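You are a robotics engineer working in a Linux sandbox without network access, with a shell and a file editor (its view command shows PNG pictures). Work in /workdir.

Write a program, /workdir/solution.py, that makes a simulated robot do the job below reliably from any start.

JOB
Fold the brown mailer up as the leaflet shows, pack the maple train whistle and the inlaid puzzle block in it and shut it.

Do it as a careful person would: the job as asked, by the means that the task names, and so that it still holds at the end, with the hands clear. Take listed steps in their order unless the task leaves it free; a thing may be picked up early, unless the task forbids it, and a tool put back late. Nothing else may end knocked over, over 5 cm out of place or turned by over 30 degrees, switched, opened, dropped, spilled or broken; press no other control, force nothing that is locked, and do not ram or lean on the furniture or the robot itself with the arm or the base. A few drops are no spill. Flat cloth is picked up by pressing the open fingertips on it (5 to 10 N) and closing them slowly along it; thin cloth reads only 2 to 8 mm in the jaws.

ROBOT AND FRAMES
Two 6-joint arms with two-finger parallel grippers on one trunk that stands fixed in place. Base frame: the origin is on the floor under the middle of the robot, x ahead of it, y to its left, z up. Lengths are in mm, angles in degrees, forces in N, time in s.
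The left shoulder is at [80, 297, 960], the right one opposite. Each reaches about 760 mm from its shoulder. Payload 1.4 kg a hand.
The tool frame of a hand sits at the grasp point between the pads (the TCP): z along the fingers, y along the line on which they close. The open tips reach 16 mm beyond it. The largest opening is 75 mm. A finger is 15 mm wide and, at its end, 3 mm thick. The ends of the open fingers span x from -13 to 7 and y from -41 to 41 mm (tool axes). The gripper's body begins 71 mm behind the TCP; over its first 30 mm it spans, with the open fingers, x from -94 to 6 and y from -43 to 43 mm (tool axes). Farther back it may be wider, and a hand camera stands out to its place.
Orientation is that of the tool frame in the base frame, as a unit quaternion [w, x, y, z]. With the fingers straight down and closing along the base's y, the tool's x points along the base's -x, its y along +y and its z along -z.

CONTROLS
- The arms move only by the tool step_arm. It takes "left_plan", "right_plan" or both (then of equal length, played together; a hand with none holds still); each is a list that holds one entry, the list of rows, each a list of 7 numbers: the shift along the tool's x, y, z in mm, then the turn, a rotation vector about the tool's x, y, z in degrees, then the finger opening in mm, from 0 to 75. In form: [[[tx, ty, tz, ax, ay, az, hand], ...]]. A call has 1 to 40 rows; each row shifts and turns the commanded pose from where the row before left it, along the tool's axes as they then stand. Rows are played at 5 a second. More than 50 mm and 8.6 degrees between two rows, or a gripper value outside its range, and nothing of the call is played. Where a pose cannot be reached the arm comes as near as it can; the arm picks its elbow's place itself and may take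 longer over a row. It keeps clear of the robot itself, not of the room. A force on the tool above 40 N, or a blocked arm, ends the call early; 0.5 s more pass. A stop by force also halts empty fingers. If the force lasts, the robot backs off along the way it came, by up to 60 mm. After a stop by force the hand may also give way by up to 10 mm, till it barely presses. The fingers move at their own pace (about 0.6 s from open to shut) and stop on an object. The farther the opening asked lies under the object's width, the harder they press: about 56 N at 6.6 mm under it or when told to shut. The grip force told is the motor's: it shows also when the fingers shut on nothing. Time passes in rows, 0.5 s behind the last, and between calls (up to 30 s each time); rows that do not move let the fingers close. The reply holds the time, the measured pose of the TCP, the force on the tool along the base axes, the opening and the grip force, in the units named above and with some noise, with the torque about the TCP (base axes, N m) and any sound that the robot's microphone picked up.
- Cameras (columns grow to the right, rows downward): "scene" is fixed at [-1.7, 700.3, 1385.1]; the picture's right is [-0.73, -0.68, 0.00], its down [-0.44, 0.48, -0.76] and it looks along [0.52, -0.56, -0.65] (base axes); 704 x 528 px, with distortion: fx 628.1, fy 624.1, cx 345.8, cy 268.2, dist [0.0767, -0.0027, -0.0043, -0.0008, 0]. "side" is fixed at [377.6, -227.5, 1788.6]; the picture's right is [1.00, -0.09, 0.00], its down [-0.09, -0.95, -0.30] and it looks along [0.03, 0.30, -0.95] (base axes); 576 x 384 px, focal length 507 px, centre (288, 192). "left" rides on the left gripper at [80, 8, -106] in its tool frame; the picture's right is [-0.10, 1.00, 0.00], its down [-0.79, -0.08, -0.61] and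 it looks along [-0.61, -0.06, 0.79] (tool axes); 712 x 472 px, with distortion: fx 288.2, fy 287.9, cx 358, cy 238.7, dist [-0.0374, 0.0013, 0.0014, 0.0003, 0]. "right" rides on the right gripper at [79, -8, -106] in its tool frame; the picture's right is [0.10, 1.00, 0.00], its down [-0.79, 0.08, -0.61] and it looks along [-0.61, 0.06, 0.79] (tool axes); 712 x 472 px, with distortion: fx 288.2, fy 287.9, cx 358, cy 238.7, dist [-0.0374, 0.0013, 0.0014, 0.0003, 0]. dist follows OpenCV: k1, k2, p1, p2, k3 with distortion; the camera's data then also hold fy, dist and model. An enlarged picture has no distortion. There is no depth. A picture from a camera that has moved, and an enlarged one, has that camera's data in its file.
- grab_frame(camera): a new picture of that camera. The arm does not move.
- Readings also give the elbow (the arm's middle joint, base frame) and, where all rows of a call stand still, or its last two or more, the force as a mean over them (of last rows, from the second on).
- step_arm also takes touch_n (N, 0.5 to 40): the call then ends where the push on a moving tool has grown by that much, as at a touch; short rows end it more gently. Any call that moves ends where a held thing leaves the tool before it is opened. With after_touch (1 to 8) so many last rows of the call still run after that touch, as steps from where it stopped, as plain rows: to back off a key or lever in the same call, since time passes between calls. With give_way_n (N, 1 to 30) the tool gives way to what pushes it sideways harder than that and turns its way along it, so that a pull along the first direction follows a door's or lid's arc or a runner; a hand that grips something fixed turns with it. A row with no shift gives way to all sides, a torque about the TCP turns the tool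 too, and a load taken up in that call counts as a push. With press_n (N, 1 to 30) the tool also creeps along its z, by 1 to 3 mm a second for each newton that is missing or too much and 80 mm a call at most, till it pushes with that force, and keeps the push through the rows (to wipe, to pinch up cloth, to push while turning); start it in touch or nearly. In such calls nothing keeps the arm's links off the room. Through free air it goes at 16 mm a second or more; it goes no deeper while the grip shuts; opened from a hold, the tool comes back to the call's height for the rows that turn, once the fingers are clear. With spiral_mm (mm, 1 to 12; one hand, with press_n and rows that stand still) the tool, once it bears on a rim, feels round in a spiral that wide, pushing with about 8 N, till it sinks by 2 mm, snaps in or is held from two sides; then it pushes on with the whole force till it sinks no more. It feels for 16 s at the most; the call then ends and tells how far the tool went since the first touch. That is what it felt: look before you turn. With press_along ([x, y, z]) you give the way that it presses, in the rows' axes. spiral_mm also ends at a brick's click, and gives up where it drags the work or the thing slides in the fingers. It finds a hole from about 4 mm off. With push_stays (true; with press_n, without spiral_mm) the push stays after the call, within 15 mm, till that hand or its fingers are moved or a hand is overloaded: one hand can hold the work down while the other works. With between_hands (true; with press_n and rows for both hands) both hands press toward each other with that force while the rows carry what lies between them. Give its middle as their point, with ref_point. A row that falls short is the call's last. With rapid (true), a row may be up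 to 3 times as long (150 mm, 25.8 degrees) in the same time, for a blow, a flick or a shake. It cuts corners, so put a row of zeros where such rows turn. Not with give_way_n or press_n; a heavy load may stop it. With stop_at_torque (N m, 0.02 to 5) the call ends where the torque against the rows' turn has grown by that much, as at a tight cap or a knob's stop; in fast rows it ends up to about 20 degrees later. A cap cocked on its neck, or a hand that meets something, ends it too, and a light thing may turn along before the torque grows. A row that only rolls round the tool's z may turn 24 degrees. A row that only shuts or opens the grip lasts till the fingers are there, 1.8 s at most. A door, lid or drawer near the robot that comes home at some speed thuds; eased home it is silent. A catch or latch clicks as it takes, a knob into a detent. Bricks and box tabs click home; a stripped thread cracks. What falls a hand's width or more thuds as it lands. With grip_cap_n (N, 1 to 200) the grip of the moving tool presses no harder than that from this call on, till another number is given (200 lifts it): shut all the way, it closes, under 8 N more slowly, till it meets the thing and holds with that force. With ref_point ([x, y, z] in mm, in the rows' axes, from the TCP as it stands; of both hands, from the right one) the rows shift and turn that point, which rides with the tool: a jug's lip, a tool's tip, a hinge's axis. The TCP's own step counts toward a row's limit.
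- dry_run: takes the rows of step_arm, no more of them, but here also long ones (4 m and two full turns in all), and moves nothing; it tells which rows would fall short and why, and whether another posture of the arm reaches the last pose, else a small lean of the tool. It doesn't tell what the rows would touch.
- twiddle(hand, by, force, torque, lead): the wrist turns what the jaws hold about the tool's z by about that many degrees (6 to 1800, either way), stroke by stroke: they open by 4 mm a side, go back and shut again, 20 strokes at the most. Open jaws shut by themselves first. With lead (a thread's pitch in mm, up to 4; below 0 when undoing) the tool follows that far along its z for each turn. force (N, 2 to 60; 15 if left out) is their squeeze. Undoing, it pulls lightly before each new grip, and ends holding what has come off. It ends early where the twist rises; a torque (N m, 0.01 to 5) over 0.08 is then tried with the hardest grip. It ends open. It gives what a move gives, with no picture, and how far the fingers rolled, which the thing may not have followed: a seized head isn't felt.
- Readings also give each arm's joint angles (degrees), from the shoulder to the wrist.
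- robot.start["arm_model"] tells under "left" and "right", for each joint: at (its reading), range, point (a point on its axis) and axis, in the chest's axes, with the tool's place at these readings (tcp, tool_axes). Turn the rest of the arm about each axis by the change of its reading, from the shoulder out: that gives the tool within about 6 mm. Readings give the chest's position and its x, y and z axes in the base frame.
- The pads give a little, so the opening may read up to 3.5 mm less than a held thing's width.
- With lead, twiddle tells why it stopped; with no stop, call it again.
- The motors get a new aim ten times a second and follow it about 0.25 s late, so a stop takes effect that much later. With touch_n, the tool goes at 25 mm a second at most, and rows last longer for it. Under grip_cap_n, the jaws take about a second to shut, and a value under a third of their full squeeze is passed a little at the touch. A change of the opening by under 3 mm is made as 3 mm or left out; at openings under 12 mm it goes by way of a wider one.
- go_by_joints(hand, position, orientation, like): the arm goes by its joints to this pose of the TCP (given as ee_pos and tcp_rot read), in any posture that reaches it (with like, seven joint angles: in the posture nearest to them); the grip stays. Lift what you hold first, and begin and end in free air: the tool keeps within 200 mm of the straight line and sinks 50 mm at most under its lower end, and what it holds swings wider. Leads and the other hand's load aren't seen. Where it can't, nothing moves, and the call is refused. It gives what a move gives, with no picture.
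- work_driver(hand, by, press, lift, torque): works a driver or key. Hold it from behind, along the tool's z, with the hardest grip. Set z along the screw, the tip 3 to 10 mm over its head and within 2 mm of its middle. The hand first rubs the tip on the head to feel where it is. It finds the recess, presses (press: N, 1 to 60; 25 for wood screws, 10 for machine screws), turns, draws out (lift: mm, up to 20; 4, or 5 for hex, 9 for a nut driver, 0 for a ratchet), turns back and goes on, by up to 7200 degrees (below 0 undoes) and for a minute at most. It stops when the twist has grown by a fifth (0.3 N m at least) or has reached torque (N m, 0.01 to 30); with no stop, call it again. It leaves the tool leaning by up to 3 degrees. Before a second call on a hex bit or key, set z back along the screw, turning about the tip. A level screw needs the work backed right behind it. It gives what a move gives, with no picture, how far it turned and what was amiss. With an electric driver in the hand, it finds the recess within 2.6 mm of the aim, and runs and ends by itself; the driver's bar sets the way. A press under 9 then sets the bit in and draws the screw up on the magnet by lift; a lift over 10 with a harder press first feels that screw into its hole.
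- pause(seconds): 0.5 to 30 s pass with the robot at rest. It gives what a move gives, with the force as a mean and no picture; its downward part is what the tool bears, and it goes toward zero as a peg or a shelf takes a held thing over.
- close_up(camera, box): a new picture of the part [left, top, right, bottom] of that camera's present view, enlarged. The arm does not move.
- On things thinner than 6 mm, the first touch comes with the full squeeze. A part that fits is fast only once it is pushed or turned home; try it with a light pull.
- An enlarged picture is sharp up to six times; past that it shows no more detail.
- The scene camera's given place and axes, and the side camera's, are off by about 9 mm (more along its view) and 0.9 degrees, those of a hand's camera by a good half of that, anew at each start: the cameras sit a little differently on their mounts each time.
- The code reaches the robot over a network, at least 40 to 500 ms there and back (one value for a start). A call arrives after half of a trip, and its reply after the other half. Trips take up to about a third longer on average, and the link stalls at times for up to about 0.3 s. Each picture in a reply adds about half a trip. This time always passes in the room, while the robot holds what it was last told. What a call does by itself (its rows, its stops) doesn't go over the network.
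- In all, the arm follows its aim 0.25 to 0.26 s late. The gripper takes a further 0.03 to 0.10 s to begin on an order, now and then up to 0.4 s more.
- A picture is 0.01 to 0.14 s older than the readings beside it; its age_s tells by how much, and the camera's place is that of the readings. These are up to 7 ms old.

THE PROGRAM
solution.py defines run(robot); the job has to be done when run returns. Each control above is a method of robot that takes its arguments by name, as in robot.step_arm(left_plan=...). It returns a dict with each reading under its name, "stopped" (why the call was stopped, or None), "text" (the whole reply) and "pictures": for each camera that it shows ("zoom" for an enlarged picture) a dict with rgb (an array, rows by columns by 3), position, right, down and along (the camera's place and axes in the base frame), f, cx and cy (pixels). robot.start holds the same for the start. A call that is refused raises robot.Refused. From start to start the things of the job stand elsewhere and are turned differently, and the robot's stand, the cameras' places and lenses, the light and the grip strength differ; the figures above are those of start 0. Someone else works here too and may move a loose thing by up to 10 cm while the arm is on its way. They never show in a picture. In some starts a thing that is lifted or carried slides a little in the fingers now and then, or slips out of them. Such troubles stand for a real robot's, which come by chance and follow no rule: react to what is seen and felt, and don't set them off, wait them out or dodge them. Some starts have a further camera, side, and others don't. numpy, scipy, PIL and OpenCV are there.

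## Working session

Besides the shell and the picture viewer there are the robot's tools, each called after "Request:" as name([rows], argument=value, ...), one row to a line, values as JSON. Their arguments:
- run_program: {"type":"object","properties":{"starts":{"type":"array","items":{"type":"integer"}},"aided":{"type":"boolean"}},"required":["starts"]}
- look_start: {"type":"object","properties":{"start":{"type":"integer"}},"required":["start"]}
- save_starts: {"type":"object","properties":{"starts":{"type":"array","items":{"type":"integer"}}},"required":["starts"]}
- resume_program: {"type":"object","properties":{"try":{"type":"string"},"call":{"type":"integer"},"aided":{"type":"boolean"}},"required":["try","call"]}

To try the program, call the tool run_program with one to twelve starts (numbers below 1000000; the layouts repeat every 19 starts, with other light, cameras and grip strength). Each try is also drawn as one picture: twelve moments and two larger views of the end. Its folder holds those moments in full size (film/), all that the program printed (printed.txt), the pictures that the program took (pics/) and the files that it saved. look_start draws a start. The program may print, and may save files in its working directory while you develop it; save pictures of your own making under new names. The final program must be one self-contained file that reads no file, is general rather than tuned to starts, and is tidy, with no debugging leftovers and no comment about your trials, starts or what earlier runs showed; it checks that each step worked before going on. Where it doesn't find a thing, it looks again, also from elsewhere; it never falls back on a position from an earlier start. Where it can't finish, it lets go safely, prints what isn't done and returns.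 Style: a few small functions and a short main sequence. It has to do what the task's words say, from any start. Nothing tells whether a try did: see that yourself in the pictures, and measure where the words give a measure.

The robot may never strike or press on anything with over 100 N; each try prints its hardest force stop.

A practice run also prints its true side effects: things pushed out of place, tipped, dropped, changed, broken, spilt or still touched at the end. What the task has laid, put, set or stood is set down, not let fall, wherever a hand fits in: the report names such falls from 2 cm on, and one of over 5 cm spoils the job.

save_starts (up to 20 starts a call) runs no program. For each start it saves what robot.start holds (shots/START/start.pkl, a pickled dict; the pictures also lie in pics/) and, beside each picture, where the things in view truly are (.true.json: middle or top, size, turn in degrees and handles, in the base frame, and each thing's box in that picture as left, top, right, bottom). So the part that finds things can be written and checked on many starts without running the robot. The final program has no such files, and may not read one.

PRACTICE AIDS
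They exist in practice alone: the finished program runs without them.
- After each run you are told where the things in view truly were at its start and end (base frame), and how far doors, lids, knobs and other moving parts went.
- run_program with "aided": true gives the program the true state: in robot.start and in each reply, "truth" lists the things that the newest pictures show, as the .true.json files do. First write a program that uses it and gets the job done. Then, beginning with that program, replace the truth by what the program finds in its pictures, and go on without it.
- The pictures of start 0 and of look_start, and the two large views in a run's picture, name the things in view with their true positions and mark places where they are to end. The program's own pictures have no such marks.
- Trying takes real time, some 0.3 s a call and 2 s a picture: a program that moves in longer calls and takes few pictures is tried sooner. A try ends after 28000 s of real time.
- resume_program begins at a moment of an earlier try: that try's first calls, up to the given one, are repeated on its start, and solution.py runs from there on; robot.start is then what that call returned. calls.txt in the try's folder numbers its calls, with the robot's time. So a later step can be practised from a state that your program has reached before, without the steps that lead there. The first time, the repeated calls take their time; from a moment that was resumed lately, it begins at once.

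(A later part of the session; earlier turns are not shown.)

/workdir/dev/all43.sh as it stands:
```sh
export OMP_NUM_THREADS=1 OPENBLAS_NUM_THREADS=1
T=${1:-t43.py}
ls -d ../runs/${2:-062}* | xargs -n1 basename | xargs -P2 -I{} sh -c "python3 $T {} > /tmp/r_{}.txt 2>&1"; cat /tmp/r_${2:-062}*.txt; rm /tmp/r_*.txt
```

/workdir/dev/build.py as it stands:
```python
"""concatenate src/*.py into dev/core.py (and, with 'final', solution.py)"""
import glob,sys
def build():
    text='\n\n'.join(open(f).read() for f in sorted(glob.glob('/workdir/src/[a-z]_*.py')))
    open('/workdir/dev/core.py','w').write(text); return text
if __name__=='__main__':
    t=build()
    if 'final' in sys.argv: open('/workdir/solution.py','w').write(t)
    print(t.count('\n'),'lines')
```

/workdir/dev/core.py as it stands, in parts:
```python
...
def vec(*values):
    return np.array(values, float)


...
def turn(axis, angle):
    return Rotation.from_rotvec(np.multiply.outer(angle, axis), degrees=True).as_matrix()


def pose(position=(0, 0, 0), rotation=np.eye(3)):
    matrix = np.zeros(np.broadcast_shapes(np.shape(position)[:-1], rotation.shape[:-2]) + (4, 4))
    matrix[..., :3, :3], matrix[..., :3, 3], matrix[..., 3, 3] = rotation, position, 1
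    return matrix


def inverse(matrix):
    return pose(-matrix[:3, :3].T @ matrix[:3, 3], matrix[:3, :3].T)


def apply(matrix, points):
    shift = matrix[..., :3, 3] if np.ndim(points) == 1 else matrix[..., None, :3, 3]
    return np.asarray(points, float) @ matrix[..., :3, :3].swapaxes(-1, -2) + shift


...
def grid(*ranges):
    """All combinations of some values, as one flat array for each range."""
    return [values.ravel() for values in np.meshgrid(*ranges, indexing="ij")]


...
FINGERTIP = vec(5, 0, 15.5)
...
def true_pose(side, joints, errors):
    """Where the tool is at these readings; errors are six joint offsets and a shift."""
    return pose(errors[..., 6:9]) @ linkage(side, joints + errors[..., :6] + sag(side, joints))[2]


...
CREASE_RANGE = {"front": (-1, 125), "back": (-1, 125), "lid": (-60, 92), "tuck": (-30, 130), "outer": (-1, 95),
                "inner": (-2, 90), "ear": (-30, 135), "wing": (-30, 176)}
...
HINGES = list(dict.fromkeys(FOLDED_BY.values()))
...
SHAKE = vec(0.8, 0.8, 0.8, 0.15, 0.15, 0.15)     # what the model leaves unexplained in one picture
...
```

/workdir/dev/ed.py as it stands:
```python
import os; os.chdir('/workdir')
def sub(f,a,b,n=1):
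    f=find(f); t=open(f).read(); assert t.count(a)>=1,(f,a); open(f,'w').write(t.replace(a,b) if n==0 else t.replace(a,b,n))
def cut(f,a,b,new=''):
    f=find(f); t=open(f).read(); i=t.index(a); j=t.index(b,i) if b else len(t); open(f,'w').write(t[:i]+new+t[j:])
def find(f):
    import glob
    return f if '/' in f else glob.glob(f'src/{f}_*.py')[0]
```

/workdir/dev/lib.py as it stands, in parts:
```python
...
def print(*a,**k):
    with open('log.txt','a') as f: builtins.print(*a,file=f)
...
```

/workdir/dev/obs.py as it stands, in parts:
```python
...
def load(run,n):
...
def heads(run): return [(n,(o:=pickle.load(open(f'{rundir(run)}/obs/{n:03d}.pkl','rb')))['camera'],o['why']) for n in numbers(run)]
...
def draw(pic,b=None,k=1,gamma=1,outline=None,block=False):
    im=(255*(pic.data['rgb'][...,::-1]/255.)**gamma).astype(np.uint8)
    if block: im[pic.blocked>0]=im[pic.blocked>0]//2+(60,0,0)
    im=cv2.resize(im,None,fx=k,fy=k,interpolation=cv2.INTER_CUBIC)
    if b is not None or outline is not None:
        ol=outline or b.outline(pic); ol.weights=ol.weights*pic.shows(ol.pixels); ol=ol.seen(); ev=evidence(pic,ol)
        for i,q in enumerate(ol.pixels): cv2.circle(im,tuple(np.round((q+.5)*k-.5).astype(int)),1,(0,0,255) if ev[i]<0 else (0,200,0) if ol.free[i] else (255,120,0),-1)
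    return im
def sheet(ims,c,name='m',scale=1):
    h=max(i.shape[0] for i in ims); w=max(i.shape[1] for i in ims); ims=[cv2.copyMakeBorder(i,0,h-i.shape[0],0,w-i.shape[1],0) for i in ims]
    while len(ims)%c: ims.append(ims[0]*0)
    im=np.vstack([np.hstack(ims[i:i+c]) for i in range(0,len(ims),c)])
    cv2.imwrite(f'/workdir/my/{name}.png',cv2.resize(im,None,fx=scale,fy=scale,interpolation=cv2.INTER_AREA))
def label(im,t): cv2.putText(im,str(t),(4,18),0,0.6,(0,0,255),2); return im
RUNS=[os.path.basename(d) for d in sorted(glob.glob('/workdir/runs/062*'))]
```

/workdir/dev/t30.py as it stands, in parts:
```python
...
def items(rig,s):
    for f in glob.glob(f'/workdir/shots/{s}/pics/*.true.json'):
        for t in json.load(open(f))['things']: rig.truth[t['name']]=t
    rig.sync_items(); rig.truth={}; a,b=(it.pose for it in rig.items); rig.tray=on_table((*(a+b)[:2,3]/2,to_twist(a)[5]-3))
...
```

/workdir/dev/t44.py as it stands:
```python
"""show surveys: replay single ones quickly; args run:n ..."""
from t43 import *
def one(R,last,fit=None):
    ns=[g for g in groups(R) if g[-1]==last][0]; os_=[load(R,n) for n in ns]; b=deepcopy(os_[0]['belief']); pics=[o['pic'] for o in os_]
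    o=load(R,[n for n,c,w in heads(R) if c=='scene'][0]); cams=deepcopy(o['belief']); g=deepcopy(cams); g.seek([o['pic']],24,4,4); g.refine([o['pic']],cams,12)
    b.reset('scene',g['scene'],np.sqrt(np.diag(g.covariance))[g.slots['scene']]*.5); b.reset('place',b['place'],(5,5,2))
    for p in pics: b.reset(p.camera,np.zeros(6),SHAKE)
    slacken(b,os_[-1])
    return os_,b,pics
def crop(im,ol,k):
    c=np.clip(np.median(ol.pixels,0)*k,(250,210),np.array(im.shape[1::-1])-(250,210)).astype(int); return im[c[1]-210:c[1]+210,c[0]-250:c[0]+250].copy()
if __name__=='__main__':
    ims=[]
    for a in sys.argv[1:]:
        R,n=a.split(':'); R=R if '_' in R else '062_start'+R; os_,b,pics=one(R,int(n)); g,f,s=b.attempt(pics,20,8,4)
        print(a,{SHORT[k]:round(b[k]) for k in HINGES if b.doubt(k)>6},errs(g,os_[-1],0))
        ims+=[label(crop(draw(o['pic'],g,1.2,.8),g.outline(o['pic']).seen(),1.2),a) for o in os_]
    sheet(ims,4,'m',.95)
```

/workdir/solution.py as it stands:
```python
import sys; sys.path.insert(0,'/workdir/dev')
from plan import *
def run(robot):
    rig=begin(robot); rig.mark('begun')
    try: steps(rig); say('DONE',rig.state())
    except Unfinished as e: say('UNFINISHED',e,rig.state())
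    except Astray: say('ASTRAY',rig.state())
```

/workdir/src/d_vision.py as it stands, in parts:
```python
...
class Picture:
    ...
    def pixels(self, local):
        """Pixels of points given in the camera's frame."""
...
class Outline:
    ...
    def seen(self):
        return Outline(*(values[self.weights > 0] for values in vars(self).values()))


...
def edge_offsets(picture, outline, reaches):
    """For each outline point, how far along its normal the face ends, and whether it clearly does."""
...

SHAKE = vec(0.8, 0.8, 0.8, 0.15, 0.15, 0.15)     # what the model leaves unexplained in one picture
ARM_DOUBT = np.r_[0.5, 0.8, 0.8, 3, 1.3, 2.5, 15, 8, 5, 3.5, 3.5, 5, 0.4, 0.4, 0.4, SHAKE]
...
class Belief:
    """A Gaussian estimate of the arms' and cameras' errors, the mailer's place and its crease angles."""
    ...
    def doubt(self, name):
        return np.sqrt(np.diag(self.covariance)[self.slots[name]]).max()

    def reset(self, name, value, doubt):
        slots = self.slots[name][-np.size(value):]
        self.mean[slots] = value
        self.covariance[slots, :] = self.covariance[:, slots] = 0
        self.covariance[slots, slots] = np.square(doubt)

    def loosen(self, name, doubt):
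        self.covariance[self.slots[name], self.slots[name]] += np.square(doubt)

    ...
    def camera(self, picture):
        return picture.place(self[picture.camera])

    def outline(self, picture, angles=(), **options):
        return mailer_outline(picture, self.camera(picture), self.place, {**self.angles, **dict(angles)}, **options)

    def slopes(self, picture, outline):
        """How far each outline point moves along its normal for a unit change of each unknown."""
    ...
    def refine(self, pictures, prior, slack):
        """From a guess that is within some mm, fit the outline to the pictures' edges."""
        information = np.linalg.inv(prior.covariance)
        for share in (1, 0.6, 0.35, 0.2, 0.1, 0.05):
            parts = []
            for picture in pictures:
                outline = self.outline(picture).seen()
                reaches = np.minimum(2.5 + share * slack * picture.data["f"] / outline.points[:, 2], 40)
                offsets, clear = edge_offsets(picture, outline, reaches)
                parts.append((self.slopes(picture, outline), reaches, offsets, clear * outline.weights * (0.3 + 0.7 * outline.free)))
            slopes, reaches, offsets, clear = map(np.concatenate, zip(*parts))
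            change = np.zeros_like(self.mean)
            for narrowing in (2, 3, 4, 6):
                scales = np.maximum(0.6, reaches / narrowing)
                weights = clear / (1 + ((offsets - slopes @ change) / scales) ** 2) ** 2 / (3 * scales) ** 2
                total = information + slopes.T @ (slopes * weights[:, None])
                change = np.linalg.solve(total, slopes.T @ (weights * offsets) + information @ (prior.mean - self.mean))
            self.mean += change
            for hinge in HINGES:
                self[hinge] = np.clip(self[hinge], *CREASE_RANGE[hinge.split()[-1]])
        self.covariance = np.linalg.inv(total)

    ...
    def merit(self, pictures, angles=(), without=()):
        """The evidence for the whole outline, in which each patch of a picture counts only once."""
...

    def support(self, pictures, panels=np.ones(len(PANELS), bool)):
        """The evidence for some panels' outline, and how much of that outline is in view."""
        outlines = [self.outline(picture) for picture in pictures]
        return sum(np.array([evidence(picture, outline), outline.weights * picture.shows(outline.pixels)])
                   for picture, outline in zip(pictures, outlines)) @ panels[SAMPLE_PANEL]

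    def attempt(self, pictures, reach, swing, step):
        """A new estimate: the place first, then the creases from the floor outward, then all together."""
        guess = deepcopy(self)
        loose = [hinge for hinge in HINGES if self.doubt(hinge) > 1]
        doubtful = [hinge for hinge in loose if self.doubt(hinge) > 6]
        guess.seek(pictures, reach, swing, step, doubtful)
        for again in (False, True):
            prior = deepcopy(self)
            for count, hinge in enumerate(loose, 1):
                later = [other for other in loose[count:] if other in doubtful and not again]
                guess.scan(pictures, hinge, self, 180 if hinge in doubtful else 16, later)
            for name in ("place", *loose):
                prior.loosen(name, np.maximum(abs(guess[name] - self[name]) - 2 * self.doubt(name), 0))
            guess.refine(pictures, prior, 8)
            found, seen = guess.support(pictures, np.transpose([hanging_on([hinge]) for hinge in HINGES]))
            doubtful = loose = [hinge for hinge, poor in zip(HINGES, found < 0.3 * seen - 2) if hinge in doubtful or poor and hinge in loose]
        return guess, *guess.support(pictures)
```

View /workdir/my/m.png

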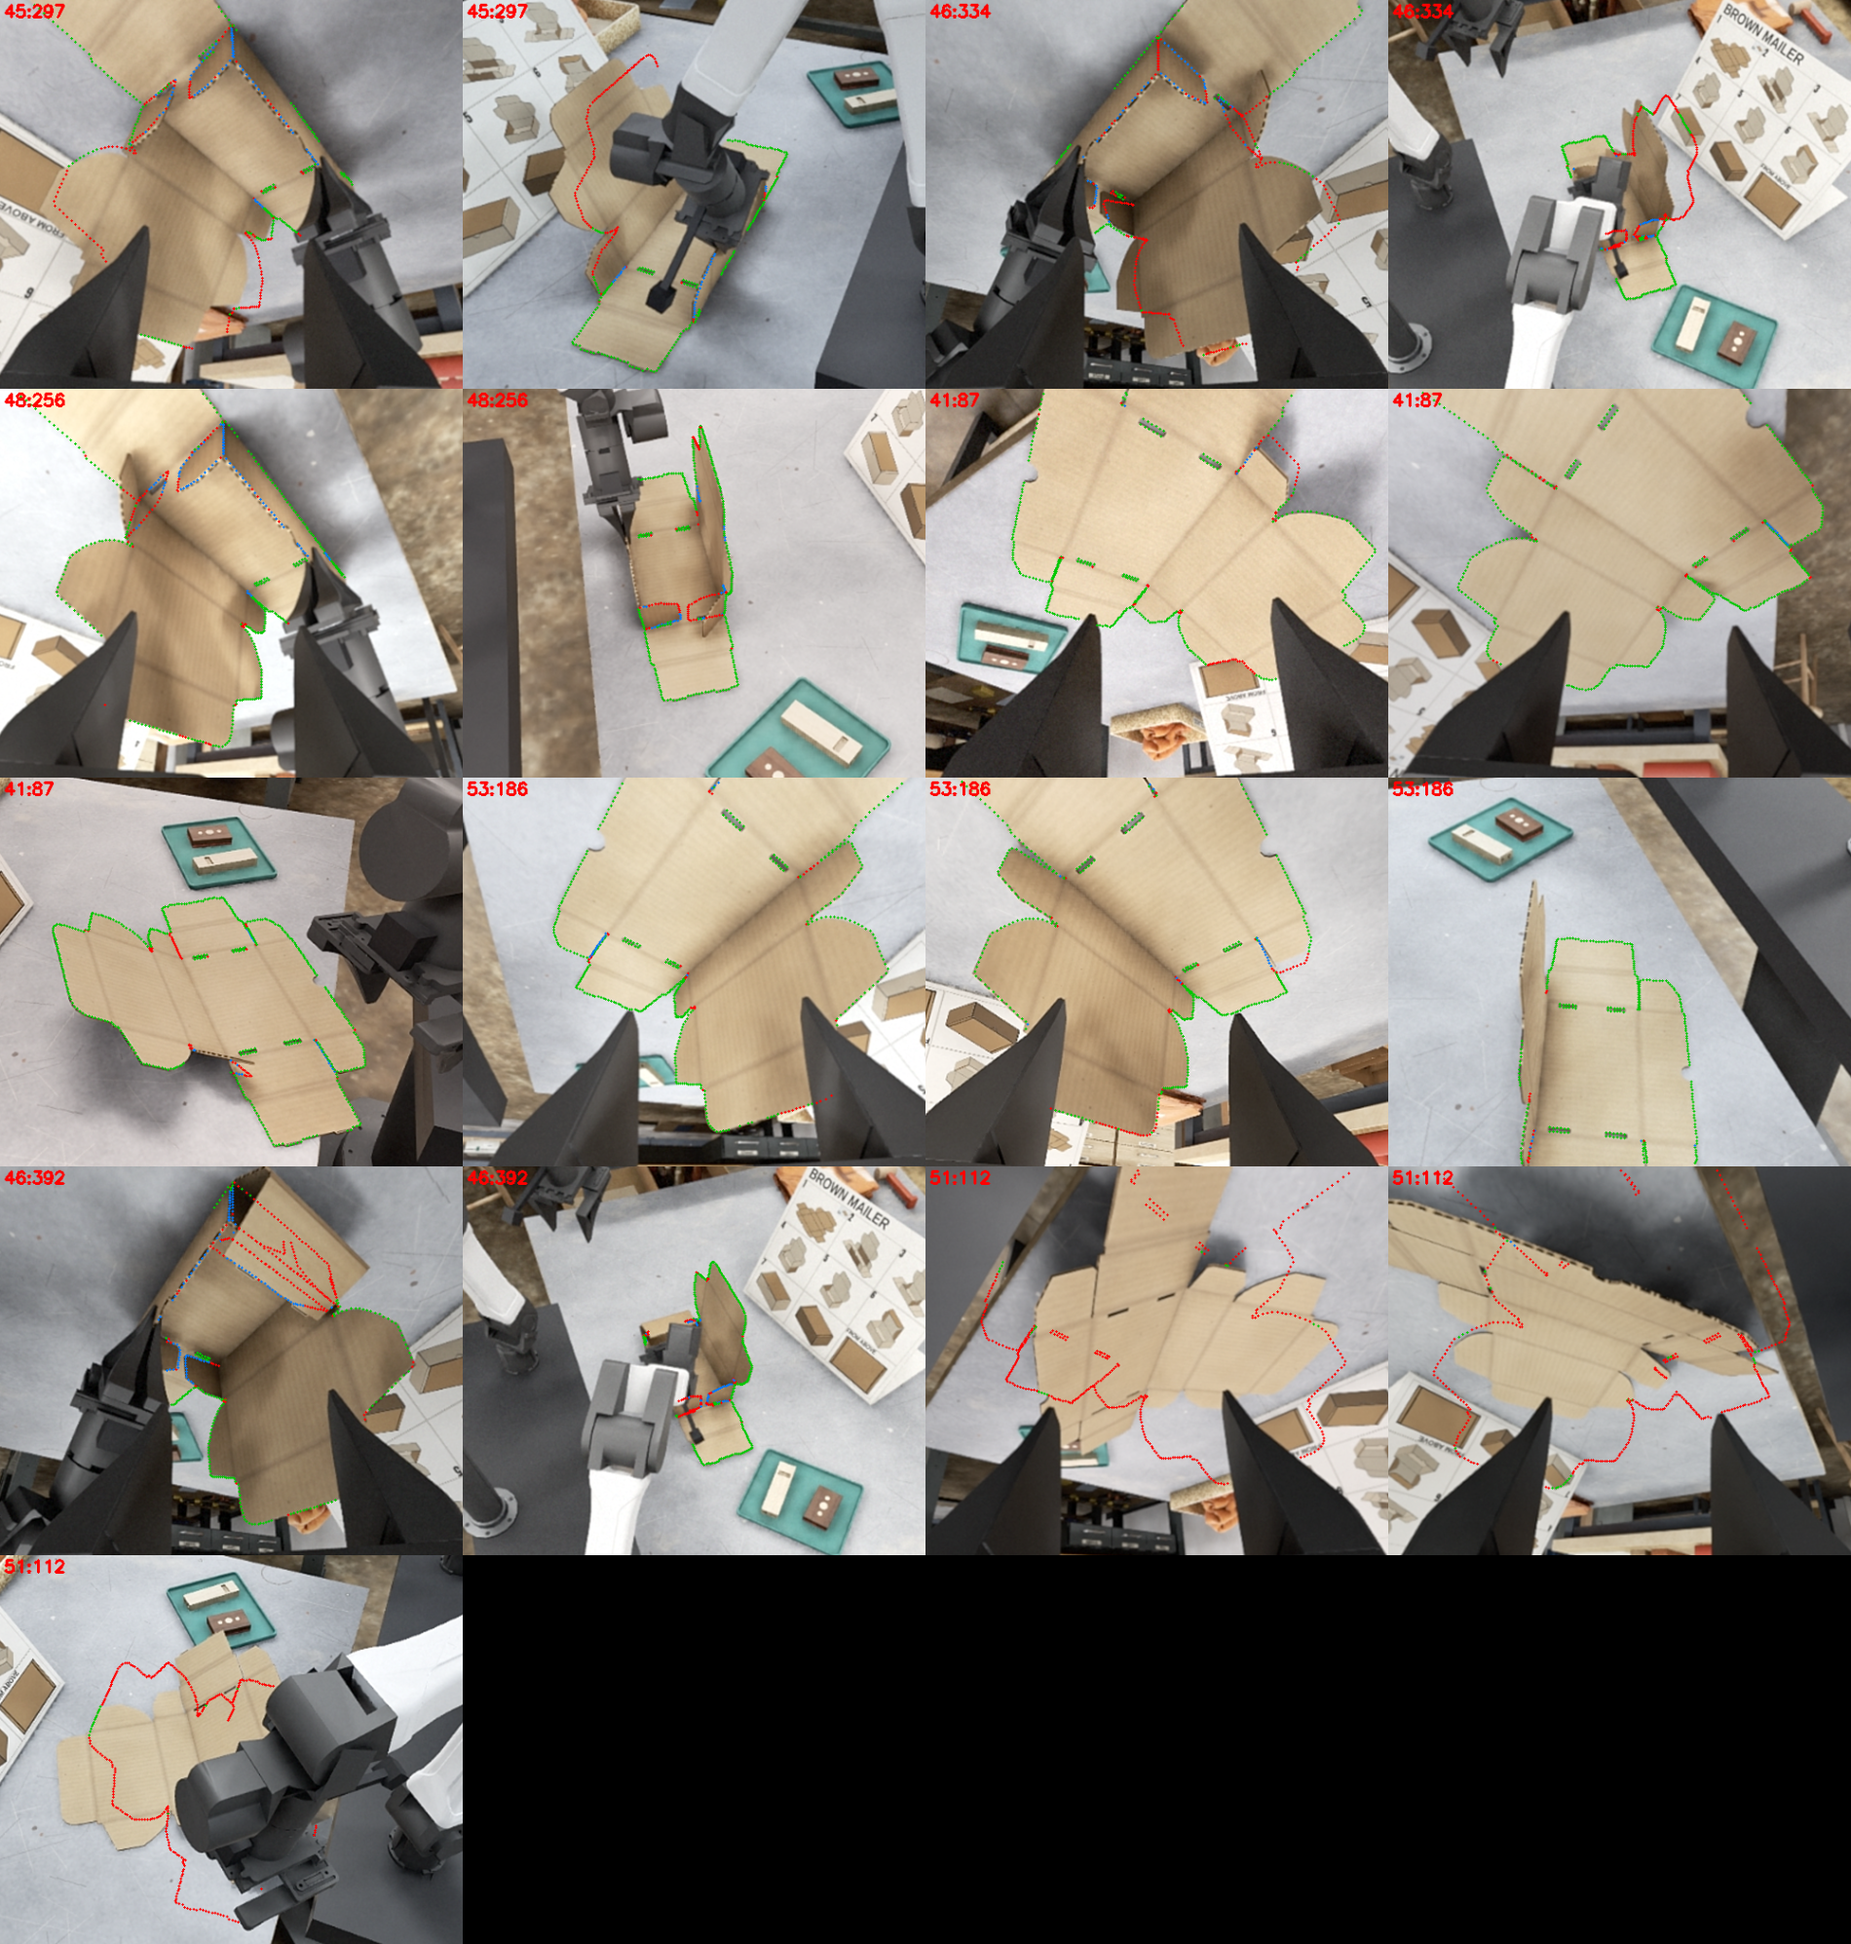

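```bash
cd /workdir/dev; cat > t46.py <<'E'
from t44 import *
for a in sys.argv[1:]:
    R,n,k=a.split(':'); k={v:k for k,v in SHORT.items()}[k]; os_,b,pics=one('062_start'+R,int(n)); g=deepcopy(b)
    for h,v in os_[-1]['angles'].items(): g.reset(h,v,.5)
    g.reset('place',os_[-1]['place'],3); g.refine(pics,deepcopy(g),8); t=round(g[k])
    A=np.arange(t-24,t+56,4.); print(a,'prior',round(b[k]),round(b.doubt(k)),'true',t); print('  ',' '.join(f'{x:4.0f}' for x in A))
    for p in pics:
        m=g.merit([p],{k:A}); print(p.camera[0],' ',' '.join(f'{x:4.0f}' for x in m-m[6]))
E
python3 t46.py 45:297:B 53:186:Lf 41:87:Lb 48:256:Rb 46:392:LO
```

```text
45:297:B prior 81 2 true 67
     43   47   51   55   59   63   67   71   75   79   83   87   91   95   99  103  107  111  115  119
r    -54  -46  -46  -40  -28   -9    0  -19  -35  -42  -50  -61  -67  -75  -74  -77  -74  -76  -69  -63
s    -60  -56  -56  -56  -50  -32    0  -30  -47  -53  -54  -49  -45  -43  -45  -43  -44  -44  -38  -38
53:186:Lf prior 24 15 true 2
    -22  -18  -14  -10   -6   -2    2    6   10   14   18   22   26   30   34   38   42   46   50   54
l     -0   -0    0    0   -0   -0    0   -0    0   -0   -0    0    0    0    0    0   -0   -0   -0   -0
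r    -12  -11   -9   -8   -5   -2    0   -2   -5   -6   -8  -11  -11  -12  -11  -13  -13  -14  -14  -14
s      0    0   -0   -0    1    1    0   -0    0   -0   -0   -0   -1   -1   -2   -4   -5   -5   -2   -2
41:87:Lb prior 10 15 true 43
     19   23   27   31   35   39   43   47   51   55   59   63   67   71   75   79   83   87   91   95
l    -13  -15  -11   -9   -4    4    0   -4   -9  -10  -11  -11   -7   -7   -7  -12  -12  -13  -13  -13
r      0    0    0    0    0    0    0    0   -0    0   -1   -2   -3   -5   -5   -7   -7   -8   -9   -9
s     -2   -2   -3   -1    1    0    0    0    1    0   -1   -1   -1   -1   -1   -3   -3   -3   -3   -3
48:256:Rb prior 86 15 true 45
     21   25   29   33   37   41   45   49   53   57   61   65   69   73   77   81   85   89   93   97
r    -15  -12  -11   -6   -4    0    0   -6   -6   -6   -7   -7   -7   -7   -8   -8   -8   -8   -9   -9
s     -2   -3   -3   -3   -3   -1    0    0    1    0   -0   -1   -2   -2   -2   -1   -1   -1   -1   -1
46:392:LO prior 90 7 true 52
     28   32   36   40   44   48   52   56   60   64   68   72   76   80   84   88   92   96  100  104
l    -41  -45  -46  -40  -40  -18    0  -24  -40  -44  -45  -44  -46  -55  -57  -56  -59  -59  -60  -56
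s     -4   -3   -3   -2   -1   -0    0    0   -0   -1   -2   -6   -8   -8   -9   -9   -9   -9   -9   -9
```

```bash
cd /workdir/dev; python3 - <<'E'
from t44 import *
os_,b,pics=one('062_start53',186)
S=Belief.scan; Rf=Belief.refine
def scan(s,p,h,*a):
    x=s[h]; S(s,p,h,*a); print('scan',h,round(x),round(s[h]),a[1:])
def ref(s,*a):
    Rf(s,*a); print('refined',s['left front ear'])
Belief.scan=scan; Belief.refine=ref
b.attempt(pics,20,8,4)
E
```

```text
scan front 1 3 (16, ['left front ear'])
scan back 86 84 (16, ['left front ear'])
scan lid 1 1 (16, ['left front ear'])
scan tuck 0 0 (16, ['left front ear'])
scan left outer 0 -1 (16, ['left front ear'])
scan left inner 0 0 (16, ['left front ear'])
scan left front ear 24 2 (180, [])
scan left back ear -5 -1 (16, [])
scan left wing 1 1 (16, [])
scan right outer 0 0 (16, [])
scan right inner 0 -2 (16, [])
scan right front ear 1 -1 (16, [])
scan right back ear -13 -19 (16, [])
scan right wing 0 2 (16, [])
refined 23.104876967671483
scan tuck 0 -2 (180, [])
scan left front ear 23 3 (180, [])
refined 25.653688527916465
```

```bash
cd /workdir/dev; python3 - <<'E'
from t44 import *
os_,b,pics=one('062_start53',186)
g=deepcopy(b); g['left front ear']=2; p=pics[1]; ol=g.outline(p).seen(); s=g.slopes(p,ol)[:,g.slots['left front ear'][0]]; m=s!=0
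off,cl=edge_offsets(p,ol,np.full(len(s),9.)); print(s[m].round(2).tolist(),off[m],cl[m],ol.weights[m],ol.free[m]); print(b.slots['left front ear'],b.covariance[b.slots['left front ear'][0]].round(1)[-20:])
E
```

```text
[0.47, 0.48, 0.48, 0.49, 0.49, 0.49, 0.49, 0.5, 0.5, 0.24, 0.23, 0.21, 0.2, 0.18, 0.17, 0.15, -0.03, -0.03, -0.02, -0.02, -0.01, -0.01, -0.0, 0.01, 0.02, 0.04, 0.06, 0.07, 0.09, 0.1, 0.12, 0.13, 0.15, 0.16, 0.18, 0.19] [ 2.8  2.2  2.2  2.2  2.2  2.2  2.2  2.2  0.9 -0.7 -0.7 -0.7 -0.8 -0.8 -1.1 -2.4 -2.6 -2.5 -2.5 -2.4 -2.4 -1.9 -0.9  1.7  1.6  2.1  1.9  4.6  2.   2.1  2.1  2.1  2.   2.1  1.9  1.8] [ True  True  True  True  True  True  True  True  True  True  True  True  True  True  True  True  True  True  True  True  True  True  True False  True  True  True  True  True  True  True
  True  True  True  True  True] [1.  1.  1.  1.  1.  1.  1.  1.  1.  0.8 0.9 0.9 0.9 0.9 0.9 0.9 0.8 0.9 0.9 0.9 0.9 0.9 0.9 0.9 0.8 0.8 0.8 0.8 0.8 0.8 0.8 0.8 0.8 0.8 0.7 0.7] [ True  True  True  True  True  True  True  True  True  True  True  True  True  True  True  True  True  True  True  True  True  True  True False False False False False False False False
 False False False False False]
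[63] [  0.   0.   0.   0.   0.   0.   0.   0.   0.   0.   0.   0. 229.   0.   0.   0.   0.   0.   0.   0.]
```

```bash
cd /workdir/dev; cat > /tmp/e.py <<'E'
from ed import *
sub('d',' ** 2) ** 2 / (3 * scales) ** 2',' ** 2) ** 2 / EDGE_NOISE ** 2')
sub('d','SHAKE = vec(','EDGE_NOISE = 1.8                                 # pixels; generous, since neighbouring points err alike\nSHAKE = vec(')
E
python3 - < /tmp/e.py; python3 build.py; time sh all43.sh | grep -v "wide 0.[23][0-9]>0.[23][0-9]$"
```

```text
1717 lines
  390 [-0.4  0.8  0.4] 0.65  Rf=96/90±2
062_start38 mean [ 1.2 -1.   0.1  0.7] sd [0.5 0.8 0.3 0.1] fit 0.52 0.71 0.9s
  370 [-0.8 -0.3 -0.4] 0.55  RI=81/90±5 Rf=98/90±2
062_start41 mean [-0.3 -1.2 -0.3  0.7] sd [0.4 0.9 0.3 0.1] fit 0.52 0.73 0.9s
  150 [ 0.6 -2.2  0.5] 0.31 wide -0.44>0.31
  206 [-0.6 -1.6 -0.2] 0.36 wide 0.36>0.36 Rf=9/-1±7
  259 [5.7 1.7 0.3] 0.14 wide 0.14>0.14
  273 [4.5 1.2 0.4] 0.10 wide 0.10>-0.06 Rf=87/68±15
  287 [4.9 2.1 0.3] 0.09 wide 0.09>0.09 Rf=94/68±8
  302 [6.  1.8 0.2] 0.09 wide 0.09>0.09 Rf=95/68±8
  317 [5.6 1.1 0.2] 0.10 wide 0.10>0.10 Rf=86/68±15
062_start43 mean [ 2.1 -0.3  0.3  0.3] sd [2.4 1.5 0.2 0.1] fit 0.09 0.26 3.3s
062_start44 mean [ 0.3  0.5 -0.2  0.7] sd [0.6 1.  0.2 0.1] fit 0.53 0.70 0.9s
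062_start45 mean [ 0.9 -0.4  0.2  0.7] sd [0.6 0.7 0.3 0.1] fit 0.50 0.72 0.8s
  334 [-0.8 -0.2  0.1] 0.68  lid=7/0±1
  392 [ 0.4  0.1 -0.2] 0.45 wide 0.45>-0.08 LO=92/52±2 LI=37/57±5
  413 [ 0.3 -2.5 -0.8] 0.52  LO=85/52±3 LI=14/51±2
  436 [-0.8  2.   0.7] 0.55  lid=-1/-7±2
062_start46 mean [ 0.2 -0.  -0.   0.7] sd [0.6 0.9 0.3 0.1] fit 0.45 0.74 1.1s
062_start48 mean [ 0.6 -0.5 -0.4  0.7] sd [0.8 0.6 0.4 0.1] fit 0.52 0.70 0.8s
  370 [ 0.8 -0.3 -0.3] 0.73  Lf=97/90±2
062_start50 mean [ 0.7 -0.1 -0.3  0.7] sd [0.5 0.8 0.3 0.1] fit 0.54 0.75 0.9s
  112 [-4.9 -5.1  0.7] 0.51 wide -0.74>0.51 F=46/0±1 B=-0/33±1
  324 [2.2 0.2 0.3] 0.81  lid=-6/-0±1
  409 [ 2.2 -0.2  0.3] 0.71  Lf=96/90±2
  676 [ 1.2 -1.4 -0.4] 0.41 wide 0.41>0.41
062_start51 mean [ 2.  -0.7  0.2  0.7] sd [1.4 1.1 0.4 0.1] fit 0.41 0.72 0.9s
  447 [-1.3  1.2  0.2] 0.68  Rf=97/90±2
062_start53 mean [0.5 0.3 0.  0.7] sd [0.6 0.9 0.3 0.1] fit 0.60 0.70 0.8s
  482 [-0.8  0.6  0.3] 0.67  RI=82/90±1
  685 [ 0.1  0.  -0.8] 0.41 wide 0.41>0.41
  705 [-0.3  0.3 -0.1] 0.42 wide 0.42>0.42
062_start55 mean [ 0.9 -0.9 -0.2  0.7] sd [0.7 1.  0.3 0.1] fit 0.41 0.72 0.9s
  391 [ 0.2  1.6 -0.5] 0.62  LI=57/90±5
  411 [-1.9  1.5  0.7] 0.51  Rf=96/90±2
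062_start56 mean [ 0.8 -0.1 -0.4  0.7] sd [0.6 0.8 0.3 0.1] fit 0.51 0.73 0.8s
real	3m21.865s
user	6m33.148s
sys	0m1.987s
```

```bash
cd /workdir; grep -n "" runs/062_start51/log.txt | sed -n 14,50p | cut -c1-220; grep -h "seen" runs/06[012]*/log.txt | grep -v " t0$\| t1$\| t0 \| t1 \| t0.0\| tNone" | cut -c1-200 | head -20
```

```text
14:[60] caught l[ 84.3 122.    3. ] F[ 1  3 10] w60/7  | [299. 225.  -5.] z742 t0
15:[61] leant l[ 84.4 105.5  25.2] F[-1  3 10] w50/8 Lb=57 | [298. 221.  -6.] z742 t0
16:[70] t=236 seen Lb=26 | [298. 221.  -6.] z742 t0
17:--- raise_wall back
18:pinch left [15.  4. 13. 13. 13. 13. 13. 13. 13.] 0.4
19:[78] shut l[ 84.8 119.4  16.7] F[1 3 0] w2/59 Lb=28 | [298. 220.  -6.] z742 t0
20:[79] dragged l[ 84.7 119.3  17.2] F[1 1 0] w2/59 Lb=28 | [300. 218.   4.] z742 t0
21:[81] away l[ 70.3 156.3  39. ] F[ 0 -2 -1] w32/0 Lb=26 | [301. 218.   5.] z742 t0
22:[89] t=297 seen Lb=26 | [301. 218.   5.] z742 t0
23:--- raise_wall back
24:pinch left [-1. -3.  6. 21. 21. 18. 15. 11.  7.] 20.6
25:[98] shut l[ 59.7 100.5  45.9] F[4 1 0] w2/59 Lb=69 | [281. 197.  10.] z741 t0
26:   >> 99 left hand out of reach, approached as far as the arm can: row 17 (row 17: the arm would meet the robot's body; short by 6.0 mm and 4.0 degrees)
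27:[99] fold 84 l[18.6 90.1 36.7] F[-3  2 13] w2/59 B=70 LO=5 Lf=5 Lb=30 | [341. 164.  31.] z751 t5
28:   >> 101 left hand out of reach, approached as far as the arm can: row 1 (row 1: the arm would meet the robot's body; short by 19.0 mm and 5.0 degrees)
29:!! platform 102 left 3
30:   >> 102 left hand out of reach, approached as far as the arm can: row 1 (row 1: the arm would meet the robot's body; short by 17.0 mm and 7.0 degrees)
31:   >> 103 left hand out of reach, approached as far as the arm can: row 1 (row 1: the arm would meet the robot's body; short by 12.0 mm and 8.0 degrees)
32:[103] away l[ 14.4 102.3  23.1] F[0 0 1] w32/0 B=33 Lb=29 | [350. 167.  31.] z775 t34
33:!! platform 104 left -1
34:resync left [ 0.2 -0.4  0.4 -0.2  0.4  0.2]
35:[112] t=389 seen B=33 Lb=29 | [350. 167.  31.] z775 t34
36:--- raise_wall back
37:pinch left [17. 11. 16. 16. 16. 16. 16. 16. 16.] 0.1
38:[117] shut l[ 66.5 113.1  38.5] F[2 2 2] w2/58 B=28 Lb=36 | [337. 146.  23.] z746 t3
39:[118] dragged l[ 69.  112.9  38.8] F[-2 -1  3] w2/59 B=28 Lb=36 | [307. 186.   3.] z743 t2
40:[120] away l[ 68.4 152.8  57.7] F[ 0  0 -2] w32/0 B=28 Lb=36 | [307. 186.   3.] z742 t0
41:[128] t=446 seen B=28 Lb=36 | [307. 186.   3.] z742 t0
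42:--- raise_wall back
43:pinch left [27. 13. 22. 22. 22. 22. 22. 22. 22.] 0.0
44:[135] shut l[ 70.2 120.7  29.2] F[-1  0  2] w2/59 B=28 Lb=34 | [308. 186.   4.] z742 t1
45:[136] dragged l[ 70.8 119.7  29.6] F[ 2  1 -1] w2/59 B=28 Lb=33 | [320. 196.  11.] z742 t0
46:[138] away l[ 59.7 157.7  51.2] F[ 0  0 -2] w32/0 B=28 Lb=33 | [321. 196.  11.] z742 t0
47:[146] t=505 seen B=28 Lb=33 | [321. 196.  11.] z742 t0
48:--- raise_wall back
49:pinch left [ 6. 10.  8.  8.  7.  6.  4.  4.  5.  6.  7.] 7.2
50:[152] shut l[ 75.2 110.8  30.4] F[ 2  0 -1] w2/59 B=41 Lb=26 | [314. 198.   8.] z742 t0
[428] t=1635 seen F=89 B=89 LO=90 LT=80 LI=100 Lf=90 Lb=90 RO=90 RT=79 RI=100 Rf=90 Rb=90 | [416. 200.   1.] z745 t3
[114] t=435 seen B=37 Lb=4 Rb=28 | [422. 191. -60.] z778 t38
[132] t=511 seen B=37 Lb=4 Rb=27 | [438. 211. -66.] z778 t38
[153] t=591 seen B=37 Lb=4 Rb=27 | [455. 230. -72.] z778 t38
[174] t=672 seen B=37 Lb=4 Rb=26 | [466. 231. -71.] z778 t38
[195] t=753 seen B=37 Lb=4 Rb=24 | [481. 236. -72.] z778 t38
[216] t=834 seen B=37 Lb=4 Rb=24 | [488. 242. -73.] z778 t38
[381] t=1316 seen F=89 B=89 LO=90 LT=79 LI=100 Lf=90 Lb=90 RO=90 RT=79 RI=100 Rf=90 Rb=90 | [399. 193.   4.] z744 t2
[94] t=315 seen B=18 Rb=26 | [302. 263.  14.] z759 t17
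[397] t=1250 seen F=89 B=89 LO=90 LT=81 LI=98 Lf=90 Lb=90 RO=90 RT=78 RI=102 Rf=90 Rb=90 | [371. 171.  21.] z743 t2
[454] t=1454 seen F=89 B=89 LO=90 LT=77 LI=102 Lf=90 Lb=90 RO=90 RT=77 RI=102 Rf=90 Rb=90 | [371. 172.  21.] z744 t2
[436] t=1366 seen F=86 B=73 lid=-7 LO=46 LT=11 LI=78 Lf=87 Lb=86 Rf=95 Rb=90 | [382. 258.   3.] z746 t3
[112] t=389 seen B=33 Lb=29 | [350. 167.  31.] z775 t34
[411] t=1314 seen F=89 B=89 LO=90 LT=78 LI=101 Lf=90 Lb=90 RO=90 RT=77 RI=102 Rf=90 Rb=90 | [366. 175.  21.] z744 t2
```

```bash
cd /workdir/dev; cat > /tmp/e.py <<'E'
from ed import *
cut('d','    def scan(','    def support','''    def scan(self, pictures, hinge, prior, span, step, without=()):
        """Try the angles of a crease, where an unexpected one has to be clearly better; gives the best one's score."""
        angles = np.unique(np.clip(self[hinge] + np.arange(-span, span + 1, step), *CREASE_RANGE[hinge.split()[-1]]))
        scores = self.merit(pictures, {hinge: angles}, without) - prior.surprise(hinge, angles)
        self[hinge] = angles[scores.argmax()]
        return scores.max()

    def scan_pair(self, pictures, hinge, next_hinge, prior, without):
        """Try two creases together, since a panel between two others shows little of itself."""
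        def score(angle):
            self[hinge] = angle
            return self.scan(pictures, next_hinge, prior, 180, 6, without) - prior.surprise(hinge, angle)

        score(max(np.arange(*CREASE_RANGE[hinge.split()[-1]], 4), key=score))

    def surprise(self, hinge, angle):
        return 1.5 * np.log1p(((angle - self[hinge]) / max(self.doubt(hinge), 3)) ** 2)

''')
sub('d','''                guess.scan(pictures, hinge, self, 180 if hinge in doubtful else 16, later)
''','''                next_hinge = hinge.replace("outer", "inner").replace("lid", "tuck")
                if hinge in doubtful and next_hinge in later:
                    later.remove(next_hinge)
                    guess.scan_pair(pictures, hinge, next_hinge, self, later)
                guess.scan(pictures, hinge, self, 180 if hinge in doubtful else 16, 2, later)
''')
E
python3 - < /tmp/e.py; python3 build.py; python3 t43.py 062_start46; cat > t47.py <<'E'
"""glances: support and correction at the fingertip"""
from t43 import *
R=sys.argv[1]; o=load(R,[n for n,c,w in heads(R) if c=='scene'][0]); gauge=o['belief']['place']-o['place']; D=[]; out=[]
for n,c,w in heads(R):
    if w!='glance': continue
    o=load(R,n); b=o['belief']; p=o['pic']; b.reset('place',o['place']+gauge,(1,1,.4))
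    for k,v in o['angles'].items(): b.reset(k,v,1.5)
    b.reset(c,np.zeros(6),SHAKE); b.loosen(c,np.r_[[.05,.1,.1,.2,.2,.2],np.zeros(15)])
    g=deepcopy(b); g.refine([p],b,8); f,s=g.support([p]); f0,_=b.support([p])
    tip=lambda x:apply(inverse(x.place)@true_pose(p.side,p.joints,x[c]),FINGERTIP)
    d=tip(g)-tip(b); D.append(d); e=max(abs(g[k]-b[k]) for k in HINGES)
    if abs(d).max()>3.5 or f<.35*s or s<40 or e>5: out.append(f'{n}{c[0]} {d} {f0:.0f}>{f:.0f}/{s:.0f} h{e:.0f}')
print(R,np.mean(D,0),np.std(D,0),len(D),' | '.join(out))
E
sh all43.sh t47.py
```

```text
1733 lines
  334 [-0.8 -0.2  0.1] 0.68  lid=7/0±1
  436 [-0.7  2.   0.7] 0.55  lid=-1/-7±2
062_start46 mean [ 0.2  0.  -0.   0.8] sd [0.6 0.9 0.3 0.1] fit 0.55 0.76 1.1s
062_start38 [0.3 0.2 0.7] [1.4 1.2 1.6] 34 74l [ 4.  -0.2 -2. ] 155>252/270 h0 | 249r [-0.  -2.1  3.7] 3>249/297 h3 | 423r [-1.4 -1.5  4.1] 15>137/175 h0 | 551r [-0.2  1.3 -0.1] -44>22/176 h1 | 668r [-1.2 -0.7  3.9] -22>85/119 h0
062_start41 [ 0.4  0.6 -0.5] [1.3 0.7 0.6] 32 
062_start43 [-0.5  0.3  0.2] [2.  1.3 1.7] 16 133r [-3.   0.9 -4.2] -54>-47/74 h0 | 152r [-3.  -1.4  3.9] -39>13/107 h1 | 208r [-1.  -0.4  1.4] -19>28/139 h2 | 228r [-3.  -0.9  2. ] -30>-3/118 h0 | 261r [-4.7  1.3 -0.5] -271>-201/343 h2 | 275r [ 0.  -1.6  1. ] -185>-189/339 h1 | 289r [ 0.2 -1.3  0.9] -190>-194/339 h1 | 304r [-0.3 -1.5  1. ] -190>-193/339 h1
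062_start44 [1.1 0.4 0.1] [1.3 1.1 0.7] 23 322l [4.2 1.9 0.3] 2>251/315 h0
062_start45 [ 0.5 -0.1  0.3] [1.4 0.7 0.7] 37 126l [ 3.8 -1.3  0. ] 106>191/209 h0
062_start46 [ 1.   0.1 -0.1] [1.  0.7 0.3] 22 72l [ 0.4 -0.3  0. ] 4>5/10 h0 | 112l [0. 0. 0.] 0>0/0 h0 | 271r [ 3.6 -1.2  0.5] 37>200/228 h0
062_start48 [-0.3  0.4  0. ] [1.3 0.9 1.1] 35 108l [0. 0. 0.] 0>0/0 h0 | 505r [-0.1  1.  -1.5] 18>31/177 h1 | 540r [ 0.7  0.2 -0.4] 13>32/204 h1 | 657r [-3.7 -0.4  2.9] 36>127/154 h0
062_start50 [ 0.5  0.2 -0. ] [0.9 0.8 0.6] 34 114l [0.9 0.3 0.5] 11>11/26 h1 | 153r [0. 0. 0.] 0>0/0 h0 | 500l [0.7 0.7 0.1] 28>52/176 h0
062_start51 [0.2 0.3 1.1] [1.4 1.  1.9] 37 114l [ 0.2  1.2 -0.9] -19>-16/19 h2 | 241r [-2.6 -0.7  3.9] -33>89/104 h1 | 300r [1.8 0.5 3.9] -4>173/229 h3 | 438r [ 3.7 -0.4  4. ] -172>322/373 h1 | 558r [ 1.   0.8 -0.5] -23>30/152 h1 | 591r [-2.3 -0.5  4.5] -18>132/188 h1 | 658r [-0.7  0.8  0.9] 22>78/223 h2 | 678r [-1.1 -1.5  6. ] -28>112/163 h1
062_start53 [ 0.7 -0.1 -0.2] [1.5 0.9 0.9] 35 378l [ 5.5 -0.2  0.8] 90>189/243 h1 | 558r [ 0.3 -0.3 -0.2] -4>10/140 h1
062_start55 [0.2 0.1 0.1] [1.4 1.3 1.4] 38 462r [ 5.2 -1.2  1.3] -83>315/372 h1 | 562r [-0.5  1.9 -1.2] -2>20/152 h1 | 592r [ 0.7 -1.1  1.4] -12>30/280 h4 | 687r [0.8 0.3 0. ] 20>39/217 h2
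062_start56 [0.4 0.  0.2] [0.9 1.  0.7] 34 
```

```bash
cd /workdir/dev; cat > t48.py <<'E'
from obs import *
ims=[]
def itempose(o,k):
    t=o['truth'][k]; return pose(vec(*t['centre']),turn(Z,t['yaw']))
if __name__=='__main__':
  for R in RUNS:
    H=heads(R); pick=[n for n,c,w in H if w=='begin'][1:2]+[n for n,c,w in H if w=='spot'][:1]+[n for n,c,w in H if w=='lay_down'][-1:]
    if len(pick)<3: continue
    pick.append([n for n,c,w in H if n>pick[-1]][0]); s=R[9:]
    for n in pick:
        o=load(R,n); p=o['pic']; b=o['belief']; back=inverse(b.camera(p)); lev=np.median(p.bright[(abs(p.warmth)<.06)&(p.bright>110)]); s+=' |'
        for k,L,W in(('maple train whistle',110,32),('inlaid puzzle block',75,48)):
            x,y=grid(np.linspace(-.4,.4,15)*L,np.linspace(-.3,.3,7)*W); q=p.pixels(apply(back@itempose(o,k),np.column_stack([x,y,0*x+8.5])))
            s+=' (%d %d %d)'%tuple(100*np.median(p.at(m,q)) for m in(p.warmth,p.tint,p.bright/lev))
        if R[9:] in('38','44','50'): ims.append(label(draw(p),f'{R[9:]}:{n}'))
    print(s)
  sheet(ims,4,'m',.67)
E
python3 t48.py
```

```text
38 | (16 3 124) (39 -1 70) | (20 3 126) (44 -3 65) | (34 4 112) (37 -3 60) | (33 4 103) (42 -3 57)
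41 | (13 3 122) (44 -3 75) | (23 4 102) (41 -3 74) | (36 5 105) (47 -4 59) | (36 5 92) (45 -4 54)
44 | (8 2 117) (27 -1 73) | (14 3 116) (42 -3 71) | (33 4 100) (1 0 56) | (34 4 80) (50 5 57)
45 | (20 3 80) (35 -4 72) | (29 4 99) (39 -4 66) | (33 5 129) (44 -3 59) | (32 4 107) (44 -4 52)
48 | (3 0 113) (42 -2 81) | (11 3 112) (43 -3 75) | (24 4 136) (41 -4 73) | (27 5 102) (49 -3 57)
50 | (19 2 112) (35 -3 55) | (22 2 103) (39 -3 61) | (29 3 117) (36 -3 58) | (31 4 103) (43 -3 48)
51 | (15 2 126) (43 -2 65) | (23 4 105) (43 -1 48) | (36 5 103) (50 -3 53) | (34 5 93) (41 -3 53)
53 | (12 2 122) (39 -2 80) | (20 3 113) (46 -3 77) | (22 4 121) (43 -3 68) | (23 4 104) (49 -3 58)
55 | (11 2 126) (44 0 75) | (24 4 109) (49 -2 71) | (33 4 109) (44 -3 54) | (34 6 96) (52 -2 50)
56 | (16 2 117) (37 -3 67) | (25 4 109) (45 -3 67) | (31 4 113) (40 -3 62) | (36 5 98) (47 -3 50)
```

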